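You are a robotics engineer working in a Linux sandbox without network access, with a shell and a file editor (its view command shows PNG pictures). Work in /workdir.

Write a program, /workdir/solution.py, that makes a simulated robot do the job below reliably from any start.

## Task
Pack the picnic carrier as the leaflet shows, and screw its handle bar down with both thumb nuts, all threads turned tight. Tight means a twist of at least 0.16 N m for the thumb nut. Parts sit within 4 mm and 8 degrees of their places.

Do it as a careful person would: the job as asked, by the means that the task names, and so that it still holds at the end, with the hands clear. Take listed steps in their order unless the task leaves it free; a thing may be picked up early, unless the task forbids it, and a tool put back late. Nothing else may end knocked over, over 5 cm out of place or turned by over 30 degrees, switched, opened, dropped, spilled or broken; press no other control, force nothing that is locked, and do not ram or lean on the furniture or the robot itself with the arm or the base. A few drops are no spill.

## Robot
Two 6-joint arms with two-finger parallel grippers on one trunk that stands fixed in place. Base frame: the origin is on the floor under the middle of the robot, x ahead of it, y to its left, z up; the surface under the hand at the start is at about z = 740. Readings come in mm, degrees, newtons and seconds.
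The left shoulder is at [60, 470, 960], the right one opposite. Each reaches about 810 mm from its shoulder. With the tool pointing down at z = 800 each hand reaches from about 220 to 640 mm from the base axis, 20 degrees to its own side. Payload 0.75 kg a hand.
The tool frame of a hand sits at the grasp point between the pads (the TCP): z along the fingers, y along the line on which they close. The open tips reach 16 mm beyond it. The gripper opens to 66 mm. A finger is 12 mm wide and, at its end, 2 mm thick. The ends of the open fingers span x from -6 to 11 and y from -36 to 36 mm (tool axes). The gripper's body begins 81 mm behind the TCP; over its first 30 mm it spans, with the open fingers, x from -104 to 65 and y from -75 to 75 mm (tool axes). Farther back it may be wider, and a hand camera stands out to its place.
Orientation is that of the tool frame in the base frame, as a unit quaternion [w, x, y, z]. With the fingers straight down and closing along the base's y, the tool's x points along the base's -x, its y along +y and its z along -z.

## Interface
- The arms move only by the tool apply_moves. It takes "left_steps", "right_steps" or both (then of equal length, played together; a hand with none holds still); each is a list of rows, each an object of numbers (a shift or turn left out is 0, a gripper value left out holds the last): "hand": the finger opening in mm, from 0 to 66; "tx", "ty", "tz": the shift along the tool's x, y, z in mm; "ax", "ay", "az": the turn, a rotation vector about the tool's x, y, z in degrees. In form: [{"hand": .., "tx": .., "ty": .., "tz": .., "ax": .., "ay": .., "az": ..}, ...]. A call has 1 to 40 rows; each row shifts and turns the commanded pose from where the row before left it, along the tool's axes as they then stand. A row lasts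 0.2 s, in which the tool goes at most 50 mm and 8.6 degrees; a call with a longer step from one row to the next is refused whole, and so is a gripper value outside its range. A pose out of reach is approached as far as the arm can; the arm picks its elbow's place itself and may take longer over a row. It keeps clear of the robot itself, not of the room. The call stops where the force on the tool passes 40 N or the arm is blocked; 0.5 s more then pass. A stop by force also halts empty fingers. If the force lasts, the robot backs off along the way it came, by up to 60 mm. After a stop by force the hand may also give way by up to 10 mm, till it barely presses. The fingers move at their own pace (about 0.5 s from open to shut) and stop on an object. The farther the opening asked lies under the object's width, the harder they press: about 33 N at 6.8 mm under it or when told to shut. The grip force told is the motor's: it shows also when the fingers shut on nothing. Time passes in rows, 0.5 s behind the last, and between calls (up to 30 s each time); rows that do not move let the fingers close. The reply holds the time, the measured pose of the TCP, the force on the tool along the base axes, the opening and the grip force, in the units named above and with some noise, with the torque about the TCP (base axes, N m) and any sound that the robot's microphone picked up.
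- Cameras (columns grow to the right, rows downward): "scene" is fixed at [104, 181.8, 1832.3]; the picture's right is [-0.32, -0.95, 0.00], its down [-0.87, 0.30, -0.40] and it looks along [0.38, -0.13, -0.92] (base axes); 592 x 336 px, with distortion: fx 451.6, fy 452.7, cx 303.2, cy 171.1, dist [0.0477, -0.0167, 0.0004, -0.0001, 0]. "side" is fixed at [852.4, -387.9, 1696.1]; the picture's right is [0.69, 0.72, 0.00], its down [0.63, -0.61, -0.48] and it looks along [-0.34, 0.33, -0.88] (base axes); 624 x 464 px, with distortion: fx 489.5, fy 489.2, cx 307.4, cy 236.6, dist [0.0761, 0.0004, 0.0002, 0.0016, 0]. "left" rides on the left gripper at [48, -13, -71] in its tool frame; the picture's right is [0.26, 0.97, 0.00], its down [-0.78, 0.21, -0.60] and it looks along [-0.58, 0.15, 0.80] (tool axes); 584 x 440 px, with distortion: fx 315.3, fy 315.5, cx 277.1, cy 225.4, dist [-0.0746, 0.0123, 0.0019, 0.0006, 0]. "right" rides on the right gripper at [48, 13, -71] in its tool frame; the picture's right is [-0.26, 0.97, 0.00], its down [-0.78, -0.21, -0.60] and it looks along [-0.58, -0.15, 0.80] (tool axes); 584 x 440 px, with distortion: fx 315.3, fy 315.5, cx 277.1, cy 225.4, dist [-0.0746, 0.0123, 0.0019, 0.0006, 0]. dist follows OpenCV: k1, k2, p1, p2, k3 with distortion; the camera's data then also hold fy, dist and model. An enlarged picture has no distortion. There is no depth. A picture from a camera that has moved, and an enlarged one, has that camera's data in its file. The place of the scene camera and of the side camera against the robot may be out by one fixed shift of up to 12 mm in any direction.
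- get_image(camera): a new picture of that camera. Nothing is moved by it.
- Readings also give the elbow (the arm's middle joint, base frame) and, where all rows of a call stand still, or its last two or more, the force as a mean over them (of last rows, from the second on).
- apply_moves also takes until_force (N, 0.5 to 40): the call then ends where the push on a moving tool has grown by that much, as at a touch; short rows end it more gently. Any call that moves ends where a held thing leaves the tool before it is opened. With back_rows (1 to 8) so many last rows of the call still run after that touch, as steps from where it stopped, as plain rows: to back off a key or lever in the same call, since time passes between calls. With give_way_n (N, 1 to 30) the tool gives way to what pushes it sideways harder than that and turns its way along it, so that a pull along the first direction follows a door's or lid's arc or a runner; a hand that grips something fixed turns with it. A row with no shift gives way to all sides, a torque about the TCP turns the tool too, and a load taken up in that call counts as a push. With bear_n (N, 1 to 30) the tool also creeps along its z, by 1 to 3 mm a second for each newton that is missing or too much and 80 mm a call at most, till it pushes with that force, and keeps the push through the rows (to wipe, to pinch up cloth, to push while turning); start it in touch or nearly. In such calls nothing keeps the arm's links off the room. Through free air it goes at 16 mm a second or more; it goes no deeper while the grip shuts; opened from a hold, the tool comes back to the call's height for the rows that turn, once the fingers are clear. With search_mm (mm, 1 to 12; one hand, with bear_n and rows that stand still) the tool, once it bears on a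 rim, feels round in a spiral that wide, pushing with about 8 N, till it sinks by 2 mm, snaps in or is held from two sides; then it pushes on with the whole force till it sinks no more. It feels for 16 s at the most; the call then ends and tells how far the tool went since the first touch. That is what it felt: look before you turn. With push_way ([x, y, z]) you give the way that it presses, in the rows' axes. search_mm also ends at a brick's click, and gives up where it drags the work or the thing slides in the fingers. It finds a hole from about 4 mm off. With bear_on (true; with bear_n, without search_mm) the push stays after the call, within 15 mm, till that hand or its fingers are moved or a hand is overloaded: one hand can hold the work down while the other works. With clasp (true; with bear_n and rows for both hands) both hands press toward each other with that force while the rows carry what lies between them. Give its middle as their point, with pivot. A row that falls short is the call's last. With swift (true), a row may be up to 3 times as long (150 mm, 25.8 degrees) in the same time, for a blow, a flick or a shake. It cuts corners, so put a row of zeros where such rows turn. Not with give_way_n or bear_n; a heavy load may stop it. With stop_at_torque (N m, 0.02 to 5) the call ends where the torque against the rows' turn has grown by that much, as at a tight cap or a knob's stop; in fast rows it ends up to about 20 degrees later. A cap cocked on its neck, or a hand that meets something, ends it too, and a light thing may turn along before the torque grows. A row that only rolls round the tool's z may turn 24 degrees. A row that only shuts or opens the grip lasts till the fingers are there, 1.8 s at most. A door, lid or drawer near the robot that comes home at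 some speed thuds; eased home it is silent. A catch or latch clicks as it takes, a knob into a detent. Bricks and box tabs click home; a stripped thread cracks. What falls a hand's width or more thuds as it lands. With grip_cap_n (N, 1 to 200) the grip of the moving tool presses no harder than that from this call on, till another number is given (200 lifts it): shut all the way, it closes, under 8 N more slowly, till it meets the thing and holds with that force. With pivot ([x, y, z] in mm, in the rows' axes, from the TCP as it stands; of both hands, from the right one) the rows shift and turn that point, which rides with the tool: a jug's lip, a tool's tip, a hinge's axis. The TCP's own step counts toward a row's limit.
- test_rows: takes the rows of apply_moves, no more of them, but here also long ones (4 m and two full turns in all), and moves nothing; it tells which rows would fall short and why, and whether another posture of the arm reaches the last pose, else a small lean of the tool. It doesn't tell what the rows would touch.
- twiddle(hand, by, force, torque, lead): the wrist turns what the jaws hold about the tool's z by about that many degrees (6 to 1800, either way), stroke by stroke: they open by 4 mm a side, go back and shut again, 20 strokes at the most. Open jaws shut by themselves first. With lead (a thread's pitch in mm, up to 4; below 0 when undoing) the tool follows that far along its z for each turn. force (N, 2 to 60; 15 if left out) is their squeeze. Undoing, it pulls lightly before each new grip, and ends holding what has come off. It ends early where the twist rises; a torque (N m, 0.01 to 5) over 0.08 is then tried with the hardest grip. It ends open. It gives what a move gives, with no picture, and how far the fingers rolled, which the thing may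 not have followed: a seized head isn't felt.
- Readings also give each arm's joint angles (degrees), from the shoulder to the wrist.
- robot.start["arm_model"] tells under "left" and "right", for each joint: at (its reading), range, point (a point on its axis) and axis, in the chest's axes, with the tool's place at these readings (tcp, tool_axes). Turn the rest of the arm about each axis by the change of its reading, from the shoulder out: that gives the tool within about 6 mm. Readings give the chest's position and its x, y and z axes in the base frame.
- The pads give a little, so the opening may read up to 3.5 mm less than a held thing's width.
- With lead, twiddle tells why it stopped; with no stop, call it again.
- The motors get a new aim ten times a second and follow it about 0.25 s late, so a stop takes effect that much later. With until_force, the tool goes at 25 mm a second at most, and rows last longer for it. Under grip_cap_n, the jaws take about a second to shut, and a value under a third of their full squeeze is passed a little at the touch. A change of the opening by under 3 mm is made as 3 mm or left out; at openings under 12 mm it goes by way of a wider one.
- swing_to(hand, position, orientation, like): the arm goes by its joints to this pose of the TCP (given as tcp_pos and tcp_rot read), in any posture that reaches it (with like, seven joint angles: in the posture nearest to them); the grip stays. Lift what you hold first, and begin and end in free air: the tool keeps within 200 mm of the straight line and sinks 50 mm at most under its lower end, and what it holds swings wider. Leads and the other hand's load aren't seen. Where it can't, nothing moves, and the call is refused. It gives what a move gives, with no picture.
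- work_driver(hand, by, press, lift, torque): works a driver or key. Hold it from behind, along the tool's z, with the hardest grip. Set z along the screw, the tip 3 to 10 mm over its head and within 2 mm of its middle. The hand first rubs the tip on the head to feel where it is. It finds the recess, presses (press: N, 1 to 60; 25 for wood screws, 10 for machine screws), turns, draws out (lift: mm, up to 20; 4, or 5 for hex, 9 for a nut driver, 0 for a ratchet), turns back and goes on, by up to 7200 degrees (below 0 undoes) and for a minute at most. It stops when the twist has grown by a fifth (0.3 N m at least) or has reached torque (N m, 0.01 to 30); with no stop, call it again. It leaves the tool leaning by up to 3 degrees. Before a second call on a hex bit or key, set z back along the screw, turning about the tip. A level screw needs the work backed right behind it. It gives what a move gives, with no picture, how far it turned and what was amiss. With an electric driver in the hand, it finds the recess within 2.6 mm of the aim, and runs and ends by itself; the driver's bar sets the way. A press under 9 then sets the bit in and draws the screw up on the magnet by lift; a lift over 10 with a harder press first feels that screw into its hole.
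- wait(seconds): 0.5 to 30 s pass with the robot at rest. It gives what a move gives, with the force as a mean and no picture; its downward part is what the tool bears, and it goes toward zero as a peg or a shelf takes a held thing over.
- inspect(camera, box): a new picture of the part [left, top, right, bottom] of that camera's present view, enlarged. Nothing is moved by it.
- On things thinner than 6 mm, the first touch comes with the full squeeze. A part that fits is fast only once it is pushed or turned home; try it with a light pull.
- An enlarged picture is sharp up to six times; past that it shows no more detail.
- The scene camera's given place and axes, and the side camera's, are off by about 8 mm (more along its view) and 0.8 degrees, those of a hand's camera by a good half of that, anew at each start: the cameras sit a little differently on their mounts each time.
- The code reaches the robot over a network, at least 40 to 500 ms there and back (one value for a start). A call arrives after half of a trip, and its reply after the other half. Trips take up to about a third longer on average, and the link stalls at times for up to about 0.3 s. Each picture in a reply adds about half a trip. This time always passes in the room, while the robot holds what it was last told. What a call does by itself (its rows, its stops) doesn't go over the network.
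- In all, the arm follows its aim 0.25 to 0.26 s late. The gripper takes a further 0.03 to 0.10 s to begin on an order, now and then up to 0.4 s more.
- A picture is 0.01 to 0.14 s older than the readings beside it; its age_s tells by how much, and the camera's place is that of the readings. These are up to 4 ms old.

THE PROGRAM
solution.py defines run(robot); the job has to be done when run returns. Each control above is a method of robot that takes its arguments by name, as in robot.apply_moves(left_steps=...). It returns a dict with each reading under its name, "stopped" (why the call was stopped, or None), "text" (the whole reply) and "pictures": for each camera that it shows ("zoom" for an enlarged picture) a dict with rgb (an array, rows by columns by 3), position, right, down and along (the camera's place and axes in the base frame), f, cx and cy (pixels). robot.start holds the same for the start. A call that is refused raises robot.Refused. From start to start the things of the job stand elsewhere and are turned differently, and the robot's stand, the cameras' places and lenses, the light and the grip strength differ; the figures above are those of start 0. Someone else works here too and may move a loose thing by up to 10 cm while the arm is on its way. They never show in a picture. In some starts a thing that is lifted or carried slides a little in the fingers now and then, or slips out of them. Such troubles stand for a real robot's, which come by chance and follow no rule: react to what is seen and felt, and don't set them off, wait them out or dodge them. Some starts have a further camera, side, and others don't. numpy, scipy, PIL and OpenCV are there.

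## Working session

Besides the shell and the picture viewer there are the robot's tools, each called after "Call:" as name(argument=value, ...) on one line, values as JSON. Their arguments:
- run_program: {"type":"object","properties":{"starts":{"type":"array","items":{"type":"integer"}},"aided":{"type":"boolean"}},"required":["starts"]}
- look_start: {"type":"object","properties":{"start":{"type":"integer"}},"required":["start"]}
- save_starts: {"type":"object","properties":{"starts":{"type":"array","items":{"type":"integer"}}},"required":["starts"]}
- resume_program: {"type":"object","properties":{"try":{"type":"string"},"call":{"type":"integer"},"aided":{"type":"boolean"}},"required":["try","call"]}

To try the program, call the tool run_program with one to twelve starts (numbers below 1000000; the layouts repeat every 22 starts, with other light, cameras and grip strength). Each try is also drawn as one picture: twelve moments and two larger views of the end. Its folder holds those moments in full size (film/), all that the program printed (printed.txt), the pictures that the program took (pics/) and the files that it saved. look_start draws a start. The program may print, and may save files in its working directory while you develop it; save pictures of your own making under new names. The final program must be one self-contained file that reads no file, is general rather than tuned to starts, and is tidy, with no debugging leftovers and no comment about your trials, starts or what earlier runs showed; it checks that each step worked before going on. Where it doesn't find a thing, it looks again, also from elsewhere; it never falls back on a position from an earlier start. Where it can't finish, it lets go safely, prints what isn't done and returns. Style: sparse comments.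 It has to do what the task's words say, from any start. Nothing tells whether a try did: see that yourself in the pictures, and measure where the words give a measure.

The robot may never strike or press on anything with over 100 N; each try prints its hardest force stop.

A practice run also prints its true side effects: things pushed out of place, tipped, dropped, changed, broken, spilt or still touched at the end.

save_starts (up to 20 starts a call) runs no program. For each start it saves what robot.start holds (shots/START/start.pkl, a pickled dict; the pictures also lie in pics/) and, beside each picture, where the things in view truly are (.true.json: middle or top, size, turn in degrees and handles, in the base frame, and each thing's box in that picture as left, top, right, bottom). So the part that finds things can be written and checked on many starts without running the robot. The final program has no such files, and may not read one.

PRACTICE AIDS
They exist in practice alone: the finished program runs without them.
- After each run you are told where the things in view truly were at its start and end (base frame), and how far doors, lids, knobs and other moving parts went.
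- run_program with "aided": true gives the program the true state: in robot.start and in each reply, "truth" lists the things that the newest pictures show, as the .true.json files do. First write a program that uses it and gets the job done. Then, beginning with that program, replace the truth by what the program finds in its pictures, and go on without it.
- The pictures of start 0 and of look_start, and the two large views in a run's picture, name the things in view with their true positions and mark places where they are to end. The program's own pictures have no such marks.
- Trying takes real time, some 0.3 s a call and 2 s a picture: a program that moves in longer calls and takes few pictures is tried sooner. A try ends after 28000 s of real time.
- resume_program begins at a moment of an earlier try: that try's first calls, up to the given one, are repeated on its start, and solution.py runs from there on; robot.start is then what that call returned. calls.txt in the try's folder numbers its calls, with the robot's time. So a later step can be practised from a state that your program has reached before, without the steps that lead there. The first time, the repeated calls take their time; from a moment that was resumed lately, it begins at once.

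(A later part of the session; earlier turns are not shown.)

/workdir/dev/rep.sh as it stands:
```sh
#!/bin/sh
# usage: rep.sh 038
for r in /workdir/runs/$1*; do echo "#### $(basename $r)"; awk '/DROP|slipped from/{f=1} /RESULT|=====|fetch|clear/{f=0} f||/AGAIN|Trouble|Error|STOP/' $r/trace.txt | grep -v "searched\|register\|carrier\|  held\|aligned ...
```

```bash
cd /workdir && sh dev/rep.sh 043 2>&1 | head -120; wc -l src/*.py
```

```text
#### 043_start57
623 AGAIN the bar does not go in
831 STOP right stopped in row 16 (right hand): the torque grew by the amount asked; the commanded pose is now the measured on
981 STOP left stopped in row 13 (left hand): the torque grew by the amount asked; the commanded pose is now the measured one
#### 043_start62
601 STOP right stopped in row 16 (right hand): the torque grew by the amount asked; the commanded pose is now the measured on
726 STOP left stopped in row 16 (left hand): the torque grew by the amount asked; the commanded pose is now the measured one
#### 043_start63
651 STOP right stopped in row 19 (right hand): the torque grew by the amount asked; the commanded pose is now the measured on
779 STOP right stopped in row 17 (right hand): the torque grew by the amount asked; the commanded pose is now the measured on
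#### 043_start66
381 STOP right stopped in row 6 (right hand): the held thing left the tool; the commanded pose is now the measured one
381 AGAIN the flask slipped from the hand
402   study flask 0.36 [ 586.12 -396.15  740.86] 0.37
413 EXAMINED lid 0.57 [ 0.02  0.04  0.3   0.11 -0.26 -0.09]
633 STOP right stopped in row 16 (right hand): the torque grew by the amount asked; the commanded pose is now the measured on
664 STOP left stopped in row 6 (left hand): the held thing left the tool; the commanded pose is now the measured one
664 AGAIN the nut slipped from the hand
685   study nut 0.27 [364.34 462.8  742.  ] 1.01
780 STOP left stopped in row 18 (left hand): the torque grew by the amount asked; the commanded pose is now the measured one
#### 043_start67
618 STOP left stopped in row 15 (left hand): the torque grew by the amount asked; the commanded pose is now the measured one
725 STOP right stopped in row 16 (right hand): the torque grew by the amount asked; the commanded pose is now the measured on
#### 043_start69
224 AGAIN the pink tier stands elsewhere
245 STOP left stopped in row 19 (left hand): the held thing left the tool; the commanded pose is now the measured one
245 AGAIN the pink tier slipped from the hand
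266   study pink tier 0.68 [596.29 157.2  740.32] 0.06
275 EXAMINED white tier 0.61 [ 1.33 -0.29 -0.66  0.07 -0.01 -0.6 ]
601 STOP left stopped in row 17 (left hand): the torque grew by the amount asked; the commanded pose is now the measured one
734 STOP right stopped in row 16 (right hand): the torque grew by the amount asked; the commanded pose is now the measured on
#### 043_start70
182 AGAIN the green tier does not sit right
199 AGAIN the green tier is not as it was
247 AGAIN the green tier is not in the fingers
252 AGAIN the green tier is not as it was
290 AGAIN the green tier is not as it was
328 AGAIN the green tier is not as it was
368 AGAIN the green tier is not as it was
405 AGAIN the green tier is not as it was
712 AGAIN the cup stands elsewhere
934 STOP right stopped in row 5 (right hand): the torque grew by the amount asked; the commanded pose is now the measured one
981 STOP right stopped in row 4 (right hand): the held thing left the tool; the commanded pose is now the measured one
981 AGAIN the nut slipped from the hand
1002   study nut 0.35 [ 455.4  -108.63  929.59] 0.63
1002 put right nut 0.63 1.27 0 0.00
1012 STOP right stopped in row 32 (right hand): the force on the tool passed its limit at 43 N (the readings are from after th
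1012 AGAIN the right arm did not get where it was sent
1015 STOP right stopped in row 7 (right hand): the held thing left the tool; the commanded pose is now the measured one
1015 AGAIN the nut slipped from the hand
1037   study nut 0.00 [ 580.25 -161.45  741.02] 21.95
1058   study nut 0.15 [368.58 -91.33 905.65] 77.37
1071   study nut 0.09 [192.27 447.53 868.73] 89.68
1082   study nut 0.13 [346.63 -97.55 893.49] 97.11
1094   study nut 0.00 [591.72 -75.   757.37] 112.19
1106   study nut 0.00 [560.8  -58.09 754.73] 89.99
1115   study nut 0.03 [539.61 -64.87 739.81] 70.65
1126   study nut 0.10 [416.36 -81.37 944.33] 83.72
1136   study nut 0.00 [560.83 167.   755.81] 177.85
1149   study nut 0.13 [696.44  88.53 793.2 ] 93.43
1160   study nut 0.14 [349.68 -73.7  884.54] 88.00
1173   study nut 0.00 [ 583.37 -621.91  753.99] 92.60
1182   study nut 0.08 [441.65 -65.11 902.02] 70.14
1195   study nut 0.16 [358.37 -87.75 902.8 ] 77.01
1205   study nut 0.00 [ 701.32 -403.16  753.32] 88.91
1219   study nut 0.19 [382.85 -65.37 923.36] 113.42
1219 put right nut 113.42 inf None None
Traceback (most recent call last):
<run_path>.Trouble: no grip takes the nut where it is
#### 043_start71
230 AGAIN the white tier is no longer under the hand
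245 AGAIN the white tier stands elsewhere
651 STOP left stopped in row 17 (left hand): the torque grew by the amount asked; the commanded pose is now the measured one
796 STOP right stopped in row 17 (right hand): the torque grew by the amount asked; the commanded pose is now the measured on
#### 043_start72
56 STOP right stopped in row 5 (right hand): the held thing left the tool; the commanded pose is now the measured one
56 AGAIN the cup slipped from the hand
77   study cup 0.45 [431.43 -58.05 740.1 ] 0.23
508 STOP right stopped in row 6 (right hand): the held thing left the tool; the commanded pose is now the measured one
508 AGAIN the flask slipped from the hand
530   study flask 0.40 [ 325.97 -266.59  740.63] 0.13
540 EXAMINED lid 0.61 [ 0.13  0.09  0.63  0.15 -0.45 -0.12]
549 STOP right stopped in row 6 (right hand): the held thing left the tool; the commanded pose is now the measured one
549 AGAIN the flask slipped from the hand
570   study flask 0.36 [ 337.51 -250.47  741.11] 0.39
580 EXAMINED lid 0.60 [-0.07  0.3   0.89 -1.11 -0.28  0.02]
775 AGAIN the bar has slid too far in the fingers
818 AGAIN the bar can not be made out in the fingers
853 AGAIN the bar stands elsewhere
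890 AGAIN the bar can not be made out in the fingers
932 STOP right stopped in row 3 (right hand): the held thing left the tool; the commanded pose is now the measured one
932 AGAIN the bar slipped from the hand
966   study bar 0.17 [ 530.5  -170.5   734.13] 2.48
977 EXAMINED lid 0.58 [ 0.11 -0.18  0.75  0.02 -0.12  0.18]
1000 AGAIN the bar can not be made out in the fingers
1040 AGAIN the bar is not in the fingers
1073 STOP right stopped in row 3 (right hand): the held thing left the tool; the commanded pose is now the measured one
1073 AGAIN the bar slipped from the hand
1107   study bar 0.15 [ 542.94 -171.47  730.5 ] 11.35
1126   study bar 0.15 [ 536.65 -170.54  739.31] 19.94
1139   study bar 0.07 [371.55 -46.79 876.2 ] 20.70
1152   study bar 0.09 [ 550.95 -156.09  744.86] 14.27
1163   study bar 0.14 [ 557.95 -179.08  718.1 ] 4.26
1174 AGAIN the bar is nowhere to be seen
1207   study bar 0.12 [ 537.03 -165.88  731.65] 43.16
1218   study bar 0.13 [ 539.25 -176.79  720.48] 9.43
1237   study bar 0.04 [360.95 -41.64 886.91] 21.28
1251   study bar 0.11 [ 565.64 -165.26  733.81] 18.92
1271   study bar 0.07 [ 493.11 -205.9   736.75] 11.36
1276 AGAIN the bar is nowhere to be seen
1310   study bar 0.13 [ 539.69 -174.46  736.63] 3.37
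1321   study bar 0.12 [ 533.31 -186.23  740.22] 11.77
1340   study bar 0.04 [349.17 -11.78 912.66] 1.39
1354   study bar 0.08 [ 600.65 -136.42  723.4 ] 7.17
1373   study bar 0.14 [ 537.29 -165.75  729.45] 20.83
1378 AGAIN the bar is nowhere to be seen
1411   study bar 0.14 [ 537.46 -174.12  735.32] 9.56
1432   study bar 0.05 [358.75 -53.33 888.57] 22.56
1445   study bar 0.12 [ 545.31 -163.36  728.94] 15.12
1465   study bar 0.11 [ 518.72 -183.19  740.62] 17.27
   173 src/a_geom.py
   181 src/b_parts.py
   144 src/c_vision.py
   151 src/c_wfinder.py
   213 src/d_arm.py
   107 src/e_calib.py
   352 src/f_plan.py
   468 src/g_cell.py
   412 src/h_job.py
    11 src/z_main.py
  2212 total
```

```bash
cd /workdir && cat src/h_job.py
```

```text
AIMS = [(0, 0), (0, 0), (1.5, 0), (-1.5, 0), (0, 1.5), (0, -1.5), (0, 0)]


def seated(kind, miss, play=np.inf):
    """Whether a part that misses its seat by so much is all the way in. A shallow foot must be in on all sides."""
    if kind in SHALLOW:
        return norm(miss[:2]) < play and miss[2] + 50 * np.radians(np.abs(miss[3:5]).max()) < 2.7
    return norm(miss[:2]) < play and miss[2] < 4 and norm(miss[3:5]) < 7


class Job(Cell):
    """The leaflet's steps."""

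    def undone(self):
        return [part.name for part in self.parts if part.seat is None or (part.kind == 'nut' and not part.tight)]

    def prepare(self):
        for arm in self.arms:
            arm.sync()
        self.persist(self.search, [self.frame, self.leaflet])
        self.persist(self.calibrate, 5)
        self.leaflet.lost = True
        self.persist(self.search, [self.leaflet] + self.parts)
        self.measure_desk()
        checkpoint(self, 'surveyed') #D

    def measure_desk(self):
        """The table is sure to reach as far as the things on it do."""
        rims = np.vstack([put(thing.T, thing.footprint)[:, :2] for thing in self.things()])
        self.desk = np.array([rims.min(0), rims.max(0)])

    def place_frame(self):
        """Bring the frame to where the hands reach all of it."""
        station = choose_station(self.arms, self.desk, self.frame, self.things(self.frame))
        trace('station', self.frame.T[:2, 3], yaw_of(self.frame.T), '->', station[:2, 3], yaw_of(station)) #D
        start = self.frame.T
        for _ in range(16):
            if self.persist(self.work_towards, station):
                break
        if self.frame.T is not start:
            self.persist(self.calibrate, 3)

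    def work_towards(self, station):
        """Clear one part, or move the frame. True when nothing is left to do."""
        left = offset(station, self.frame.T)
        arrived = norm(left[:2]) < 8 and abs(left[5]) < 4
        path = slide_path(self.frame.T, self.frame.T if arrived else station, 25)
        choices = [choice for name, seats in STEPS for choice in self.clearings(name, seats, path)]
        transfer, part = min(choices, key=lambda choice: choice[0].cost, default=(None, None))
        if transfer and transfer.arm:
            trace('clear', part.name, transfer.cost, part.T[:2, 3], '->', transfer.T[:2, 3]) #D
            self.shift(part, transfer)
            return False
        for _, part in choices:
            hemmed = taking_costs(self.arms, part, self.things()).min() == np.inf
            if hemmed and (arrived or in_the_way(path, part)) and self.make_room(part):
                return False
        if not arrived:
            self.carry_frame(path)
        return arrived

    def clearings(self, name, seats, path):
        """Transfers for the parts of this name that are in the frame's way, or from where the packed carrier bars their way."""
        parts = [part for part in self.parts if part.name == name]
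        kind, carrier = parts[0].kind, np.vstack([TRUNK, put(path[-1], carrier_before(name))])
        swept = np.vstack([put(T, self.frame.footprint) for T in path])
        targets = [Reach(self.arms, kind, path[-1] @ pose(seat + Z * FITS[kind].early), carrier, True) for seat in seats]
        direct = {(part, target): relay(Reach(self.arms, kind, part.T, carrier), target).cost for part in parts for target in targets}
        order = min(itertools.permutations(parts), key=lambda order: sum(min(direct[pair], 30) for pair in zip(order, targets)))
        for part, target in zip(order, targets):
            cost, now = np.inf if in_the_way(path, part) else direct[part, target], self.points(part)
            if cost > target.cost.min() + REGRIP + 3:
                spots, stop_cost = free_spots(part, self.desk, now, swept)
                early, late = (Reach(self.arms, kind, spots, points) for points in (now, np.vstack([now, carrier])))
                transfer = relay(Reach(self.arms, kind, part.T, now), target, [late, early, early], stop_cost, 1)
                if transfer.cost + 3 <= cost:
                    yield transfer, part

    def carry_frame(self, path):
        """Pinch the frame and take it, just off the table, as far along the path as one grip allows."""
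        frame = self.frame
        cost = np.maximum.accumulate(strains(self.arms, 'frame', path)[..., 0]) + of_grips('frame', 'cost')[:, 0]
        cost += np.linspace(25, 0, len(path))[:, None, None]
        cost[:4] = np.inf
        posts = put(inv(frame.T), frame.crown[frame.crown[:, 2] > TABLE + 40])
        for k in np.argsort(cost, None):
            end, a, row = np.unravel_index(k, cost.shape)
            arm, grip = self.arms[a], grips_on('frame')[row, 0]
            if cost.flat[k] == np.inf:
                raise Trouble('no hand can move the frame')
            others = posts[norm(posts[:, :2] - put(grip.G, grip.pad)[:2], axis=1) > 30]
            if all(tightness(T @ grip.G, grip.opening, np.vstack([self.points(frame), put(T, others)])) < 1 for T in path[:end + 1]):
                break
        trace('carry', arm.side, row, end, cost.flat[k]) #D
        self.take(arm, frame, grip)
        start, hover = frame.T, 0
        while put(grip.G, grip.pad)[2] < 100 and frame.T[2, 3] < start[2, 3] + 2.5 and hover < 25:
            hover += 5
            arm.follow([arm.joints(shifted(start, hover * Z) @ inv(frame.held))], learn=False)
        trace('  lifted', hover, offset(frame.T, start)) #D
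        way = np.array([shifted(T, hover * Z) @ inv(frame.held) for T in slide_path(start, path[end], 40)])
        arm.follow(timed(arm, arm.joints(way), 50.0), learn=False)
        lag = offset(path[end], frame.T) * [1, 1, 0, 0, 0, 1]
        lead = nudged(path[end], lag.clip(-15, 15)) @ inv(frame.held)
        arm.follow(arm.line(shifted(lead, hover * Z), 30, way[-1]), learn=False)
        trace('  carried', lag, offset(frame.T, path[end]), arm.gap) #D
        arm.move(resting('frame', frame.T) @ inv(frame.held), 15, learn=False)
        self.let_go(arm)
        frame.T = resting('frame', frame.T)
        self.spot(arm.look(), frame)

    def seat_for(self, kind, seat):
        """The seat's pose in the frame's axes, as near to its place as the tier or flask under it allows."""
        under = [part for part in self.packed() if part.kind in ('tier', 'flask') and norm(part.seat[:2, 3] - seat[:2]) < 10]
        if not under:
            return pose(seat)
        below = max(under, key=lambda part: part.seat[2, 3])
        top, play = put(below.seat, Z * below.height)[:2], 0.3 if kind == 'divider' else 0.7
        yaw = wrap(yaw_of(below.seat), 90) if below.kind == 'tier' else 0
        return level((*np.clip(seat[:2], top - play, top + play), seat[2]), yaw - np.clip(yaw, -0.4, 0.4))

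    def fetch(self, name, seats):
        """Take one of the loose parts of this name so that it can go on one of the seats."""
        kind = name.split()[-1]
        ends = np.array([self.frame.T @ shifted(self.seat_for(kind, seat), FITS[kind].early * Z) for seat in seats])
        for _ in range(5):
            choices = []
            for part in (part for part in self.parts if part.name == name and part.seat is None):
                points = self.points(part)
                source, target = Reach(self.arms, kind, part.T, points), Reach(self.arms, kind, ends, points, True)
                transfer = relay(source, target)
                if transfer.cost > source.taking_costs().min() + target.cost.min() + REGRIP:
                    spots, stop_cost = free_spots(part, self.desk, points, self.frame.crown)
                    transfer = relay(source, target, [Reach(self.arms, kind, spots, points)] * 3, stop_cost)
                choices.append((transfer, part))
            transfer, part = min(choices, key=lambda choice: choice[0].cost)
            trace('fetch', name, transfer.cost, transfer.stops, transfer.arm and transfer.T[:2, 3]) #D
            if not transfer.arm and not part.shaken:
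                part.lose()
                raise Again(f'no grip takes the {name} where it seems to be')
            if not transfer.arm or transfer.stops:
                self.advance(part, transfer)
            else:
                if kind in SHALLOW:
                    # In the hand, this part hides the carrier.
                    self.travel(transfer.arm, shifted(transfer.T @ transfer.leave.G, 50 * Z), 66)
                    self.see_carrier(transfer.arm, transfer.arm.look())
                self.take(transfer.arm, part, transfer.take)
                return transfer.arm, seats[norm(ends - transfer.T, axis=(1, 2)).argmin()], transfer.leave
        raise Again(f'no grip takes the {name} to its place')

    def observe(self, arm, S=None):
        """Measure the load and the carrier. Given a seat, make sure that this hold still takes the load there."""
        view, fit = self.see_load(arm)
        if fit.score < 0.2 and fit.count > 40:
            raise Again(f'the {arm.load.name} can not be made out in the fingers')
        self.see_carrier(arm, view)
        if S is not None:
            self.check_hold(arm, S)

    def check_hold(self, arm, S):
        part = arm.load
        askew, tool = tilt_of(inv(part.grip.G @ part.held)), self.frame.T @ shifted(S, FITS[part.kind].early * Z) @ inv(part.held)
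        if askew > (7 if part.kind == 'nut' else 12) or rise_of_hand(tool, arm.gap, self.points(part), -1) or strain(arm, tool) == np.inf:
            trace('  askew', askew, rise_of_hand(tool, arm.gap, self.points(part), -1), strain(arm, tool)) #D
            raise Again(f'the {part.name} has slid too far in the fingers')

    def pack(self, name, seats):
        """Put one part of this name on one of the seats."""
        arm, seat, grip = self.fetch(name, seats)
        part, S = arm.load, self.seat_for(arm.load.kind, seat)
        S = S @ level((0, 0, 0), yaw_of(grip.G @ inv(part.grip.G)))
        if part.kind == 'nut':
            self.start_nut(arm, S)
        else:
            self.insert(arm, S)
        self.let_go(arm)
        self.confirm(arm, part, S)

    def insert(self, arm, S):
        """Lower the load onto the seat S, wiggling as it enters."""
        part, (depth, early, probe, sway, twist) = arm.load, FITS[arm.load.kind]

        def goal(up, aside=(0, 0), yaw=0.0):
            return self.frame.T @ S @ level((*aside, up), yaw) @ inv(part.held)

        above = goal(depth + 15)
        self.travel(arm, shifted(above, Z * rise_of(arm, arm.joints(above), arm.gap, self.points(part), 18, part)))
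        self.observe(arm, S)
        if arm.T[2, 3] > above[2, 3] + 25:
            arm.move(goal(depth + 15), 70)
        for attempt, aside in enumerate(AIMS):
            arm.move(goal(depth + 5), 40)
            self.observe(arm, S)
            if part.kind == 'bar':
                self.watch_bar(arm)
            arm.move(goal(depth + 2.5, aside), 20)
            arm.settle(goal(depth + 2.5, aside), 0.6, part.held[:3, 3])
            trace('  aligned', offset(arm.T @ part.held, goal(0) @ part.held)) #D
            bottom = early or (0.5 if part.kind == 'cup' else -3)
            low = max(depth - probe, bottom)
            phases = np.linspace(0, 1, 25)
            size = (1 + 0.5 * bool(attempt)) * np.minimum(1, 6 * np.minimum(phases, 1 - phases))
            wiggle = [goal(depth + 2 + s * (low - depth - 2), aside + k * sway * np.array([np.cos(6 * np.pi * s), np.sin(6 * np.pi * s)]),
                           k * twist * np.sin(5 * np.pi * s)) for s, k in zip(phases, size)]
            arm.follow(arm.joints(np.array(wiggle)), learn=False)
            trace('  wiggled', low, offset(arm.T @ part.held, goal(0) @ part.held)) #D
            if low > bottom and (inv(self.frame.T @ S) @ part.T)[2, 3] < low + probe / 2 + 1:
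                arm.move(goal(bottom), 20, learn=False)
            self.observe(arm)
            miss = offset(inv(self.frame.T) @ part.T, S)
            trace('  bottom', miss) #D
            # The depth of a shallow foot is hard to see while it is held; at the last try, a look after letting go decides.
            if seated(part.kind, miss - np.r_[early * Z, 0, 0, 0]) or (attempt == len(AIMS) - 1 and part.kind in SHALLOW and miss[2] < 6):
                arm.move(goal(miss[2] + 0.8), 15, learn=False)
                arm.settle(goal(miss[2] + 0.8), 0.7, part.held[:3, 3], 3 * (part.kind in ('tier', 'lid', 'cup')))
                trace('  centred', offset(inv(self.frame.T) @ part.T, S)) #D
                return
            arm.move(shifted(arm.T, Z * (depth + 5 - miss[2])), 20, learn=False)
            self.check_hold(arm, S)
        raise Again(f'the {part.name} does not go in')

    def watch_bar(self, arm):
        """The hand's camera can't see the bar's ends, so a fixed camera tells how they stand to the studs."""
        bar, corners = arm.load, np.r_[np.eye(3), -np.eye(3)] * [70, 60, 20]
        for camera in sorted(self.cameras):
            boxes = [self.cameras[camera].box_round(put(self.frame.T, corners + [x, 0, 180])) for x in (POST - 20, 20 - POST)]
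            views = [self.fixed_view(camera, box) for box in boxes]
            bar.T = arm.T @ bar.held
            if self.register(views, np.array([3, 3, 3, 0.4, 0.4, 0.4])):
                self.cameras[camera].T = views[0].T
                sights = [(self.furnish(view, bar), bar.shape) for view in views]
                fits = {x: Fit(sights, bar.T @ pose((x, 0, 0)), np.array([3, 3, 1, 1, 1, 1]), None, WIDE) for x in range(-20, 21, 4)}
                fit = fits[max(fits, key=lambda x: fits[x].count * (fits[x].score - 0.3) - abs(x) / 2)]
                trace('  bars', ' '.join(f'{f.score:.2f}/{f.count}/{(inv(bar.T) @ f.T)[0, 3]:.1f}' for f in fits.values()), show='bar2', view=sights[1][0], items=[(bar.shape, fit.T)]) #D
                trace('  bar', camera, fit.score, fit.count, offset(inv(self.frame.T) @ fit.T, inv(self.frame.T) @ bar.T), np.diag(fit.doubt) ** .5, show='bar', view=self.furnish(views[0], bar), items=[(bar.shape, fit.T)]) #D
                if fit.score > 0.3 and np.diag(fit.doubt)[:2].max() < 0.8 ** 2:
                    bar.T, bar.held = fit.T, inv(arm.T) @ fit.T
                    return

    def confirm(self, arm, part, S):
        """Look whether the part that was let go sits on the seat S."""
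        view = arm.look()
        part.T = self.frame.T @ S @ level((0, 0, 8 * (part.kind == 'nut')), yaw_of(inv(self.frame.T @ S) @ part.T))
        self.see_carrier(arm, view)
        finder = Finder(self.furnish(view, part))
        fit = finder.rate(part, Fit([(finder.view, part.shape)], part.T, np.array([3, 3, 4, 2, 2, 3]), None, WIDE), True)
        miss = offset(inv(self.frame.T) @ fit.T, S)
        trace('RESULT', part.name, fit.merit, fit.score, miss, show='result', view=finder.view, items=[(part.shape, fit.T)]) #D
        part.T = fit.T
        if part.kind in SHALLOW:
            return self.examine(part, S)
        if fit.merit < 0.12:
            part.lose()
            raise Again(f'the {part.name} did not stay')
        if part.kind != 'nut' and not seated(part.kind, miss, 3.2):
            raise Again(f'the {part.name} does not sit right')
        part.seat = inv(self.frame.T) @ fit.T

    def examine(self, part, S):
        """A shallow foot may ride on the rim below it. Close views from three sides tell whether it sits in the seat S."""
        T, above = self.frame.T @ S, [other for other in self.packed() if other.kind == 'divider' and part.name == 'green tier']
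        views, was, part.seat = self.close_views(part, T), part.T, None
        for view in views:
            self.register([view], np.array([2, 2, 1.5, 0.3, 0.3, 0.6]))
        finders = [Finder(self.furnish(view, part)) for view in views]
        starts = [was, T] + [T @ pose(p) for p in circle(5, 3, 4)]
        merit, part.T = max((consensus(finders, part, start) for start in starts), key=lambda fit: fit[0])
        miss = offset(inv(self.frame.T) @ part.T, S)
        miss[5] = wrap(miss[5], 90)
        for finder in finders: trace('EXAMINED', part.name, merit, miss, show='exam', view=finder.view, items=[(part.shape, part.T)]) #D
        if merit > 0.17 and seated(part.kind, miss, 3.2):
            part.seat = nudged(S, miss * [1, 1, 0, 0, 0, 1])
            return
        for other in above:
            other.seat = None
        if merit < 0.17:
            part.lose()
        raise Again(f'the {part.name} does not sit right')

    def check_stack(self):
        """Make sure that the tiers have not been knocked askew. The topmost part tells."""
        stack = [part for part in self.packed() if part.kind in SHALLOW]
        if stack and not any(part.kind == 'bar' for part in self.packed()):
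            self.examine(stack[-1], stack[-1].seat)

    def recover(self):
        super().recover()
        self.check_stack()

    def over_stud(self, arm, S, up, roll, held):
        """The tool pose that has a nut, sitting at held in the fingers, up over the seat S with the wrist at this roll."""
        T = level(put(self.frame.T @ S, up * Z))
        return T @ level((0, 0, 0), arm.joints(T @ inv(held))[5] - roll) @ inv(held)

    def start_nut(self, arm, S):
        """Set the held nut on its stud and turn it until the thread has it."""
        nut, depth = arm.load, FITS['nut'].depth

        def goal(up, roll=-130, aside=(0, 0)):
            return self.over_stud(arm, S @ pose((*aside, 0)), depth + up, roll, nut.held)

        self.travel(arm, goal(40))
        self.observe(arm, S)
        for aside in AIMS:
            self.travel(arm, goal(25), margin=3.0)
            self.observe(arm, S)
            arm.move(goal(2, aside=aside), 30)
            arm.settle(goal(2, aside=aside), 0.5, nut.held[:3, 3])
            trace('  aligned', offset(inv(self.frame.T) @ arm.T @ nut.held, S)[:3]) #D
            turning = [goal(max(2 - k * 0.7, -5.5), -130 + 7.5 * k, aside) for k in range(38)]
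            arm.follow(arm.joints(np.array(turning)), learn=False)
            self.observe(arm, S)
            miss = offset(inv(self.frame.T) @ nut.T, S)
            trace('  turned', miss[:3], arm.twist) #D
            if miss[2] < depth - 1.8 and norm(miss[:2]) < 3:
                arm.move(arm.T, 15, learn=False)
                return
            arm.move(shifted(arm.T, 12 * Z), 20, learn=False)
        raise Again('the nut does not start on its stud')

    def see_nut(self, arm, nut):
        """Correct the carrier's pose so that it is exact at this nut."""
        view = arm.look()
        self.see_carrier(arm, view)
        fit = Fit([(view, nut.shape)], nut.T, np.array([2, 2, 0.7, 0.3, 0.3, 0.1]), None, WIDE)
        trace('  nut', fit.score, offset(fit.T, nut.T)[:3]) #D
        if fit.score > 0.25:
            self.set_frame(shifted(self.frame.T, offset(fit.T, nut.T)[:3] * [1, 1, 0]))

    def tighten(self, nut):
        """Run a started nut down, stroke by stroke, and turn it tight."""
        S = pose((np.sign(nut.seat[0, 3]) * POST, 0, POST_TOP + 10.5))
        centred, deep = (inv(Grip((0, 0, 9.5), 90, 0, 27, pad=(x, 0, 10)).G) for x in (0.5, 2.5))
        arm = min(self.arms, key=lambda arm: strain(arm, self.over_stud(arm, S, 5, 0, centred)))
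        idle, up, home = [], nut.seat[2, 3] - S[2, 3], False
        self.travel(arm, self.over_stud(arm, S, up + 25, -140, centred), 44, margin=3.0)
        for _ in range(20):
            self.see_nut(arm, nut)
            tool = self.over_stud(arm, S, up, -60 if home else -145, deep if home else centred)
            arm.move(tool, 40)
            arm.settle(tool, 0.6, (0, 0, 10))
            trace('  before', offset(arm.T @ pose((0, 0, 10)), tool @ pose((0, 0, 10)))[:3]) #D
            # Fingers that snap shut would jolt the tiers about.
            arm.fingers(0, grip_cap_n=6)
            trace('  soft', arm.gap) #D
            arm.fingers(0, grip_cap_n=200)
            trace('  grip', offset(arm.T, tool)[:3], arm.gap, 'up', up) #D
            if not 23 < arm.gap < 29:
                raise Again('the fingers miss the nut')
            # A hand that lags behind the sinking nut would lift the carrier.
            arm.follow([arm.joints(shifted(arm.T, -2 * Z))], learn=False)
            if home and self.twist_home(arm, np.median(idle) if idle else 0.15):
                nut.tight = True
                self.let_go(arm)
                return arm.sync()
            before = arm.q[5]
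            if not home and arm.roll(290, 15.0, stop_at_torque=0.08):
                idle.append(arm.twist)
                up = max(up - 290 / 360, 0)
                trace('  stroke', arm.twist, arm.gap, arm.q[5]) #D
                # Fingertips that rest on the bar would walk off the nut as the wrist turns back.
                arm.follow([arm.q] * 3 + [arm.joints(shifted(arm.T, 6 * Z))], 44, False)
                arm.roll(-290)
            else:
                trace('  met', arm.twist, arm.gap, arm.q[5] - before) #D
                up, home = max(up - (arm.q[5] - before) / 360, 0), not home
                arm.play([arm.aim, shifted(arm.aim, 10 * Z), shifted(arm.aim, 30 * Z)], 44)
                arm.sync()
                self.travel(arm, self.over_stud(arm, S, up + 25, -60 if home else -145, centred), margin=3.0)
            nut.seat = shifted(S, up * Z)
        raise Trouble('a nut does not come tight')

    def twist_home(self, arm, idle):
        """Turn on by small steps. True once the twist, less the wrist's own friction, is well over what is asked."""
        twists, gap = [0.0], arm.gap
        for _ in range(30):
            arm.roll(3.0 if twists[-1] < 0.08 else 1.0)
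            twists.append(arm.twist - idle)
            if min(twists[-2:]) > 0.25 or arm.gap < gap - 2:
                break
        trace('  twists', idle, np.array(twists), gap, arm.gap) #D
        arm.roll(-2.0)
        return np.sort(twists)[-2] > 0.22

    def proceed(self):
        """Do the first of the leaflet's steps that is still open."""
        for nut in (part for part in self.packed() if part.kind == 'nut' and not part.tight):
            checkpoint(self, 'tighten') #D
            return self.tighten(nut)
        for name, seats in STEPS:
            taken = [part.seat[:2, 3] for part in self.packed() if part.name == name]
            free = [seat for seat in seats if all(norm(p - seat[:2]) > 10 for p in taken)]
            if free:
                checkpoint(self, name) #D
                if name == 'bar':
                    self.check_stack()
                return self.pack(name, free)

    def work(self):
        self.prepare()
        self.place_frame()
        self.finish()

    def finish(self):
        for _ in range(30):
            self.persist(self.proceed)
            if not self.undone():
                return self.persist(self.park_both)
        raise Trouble('the parts do not stay in their places')
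```

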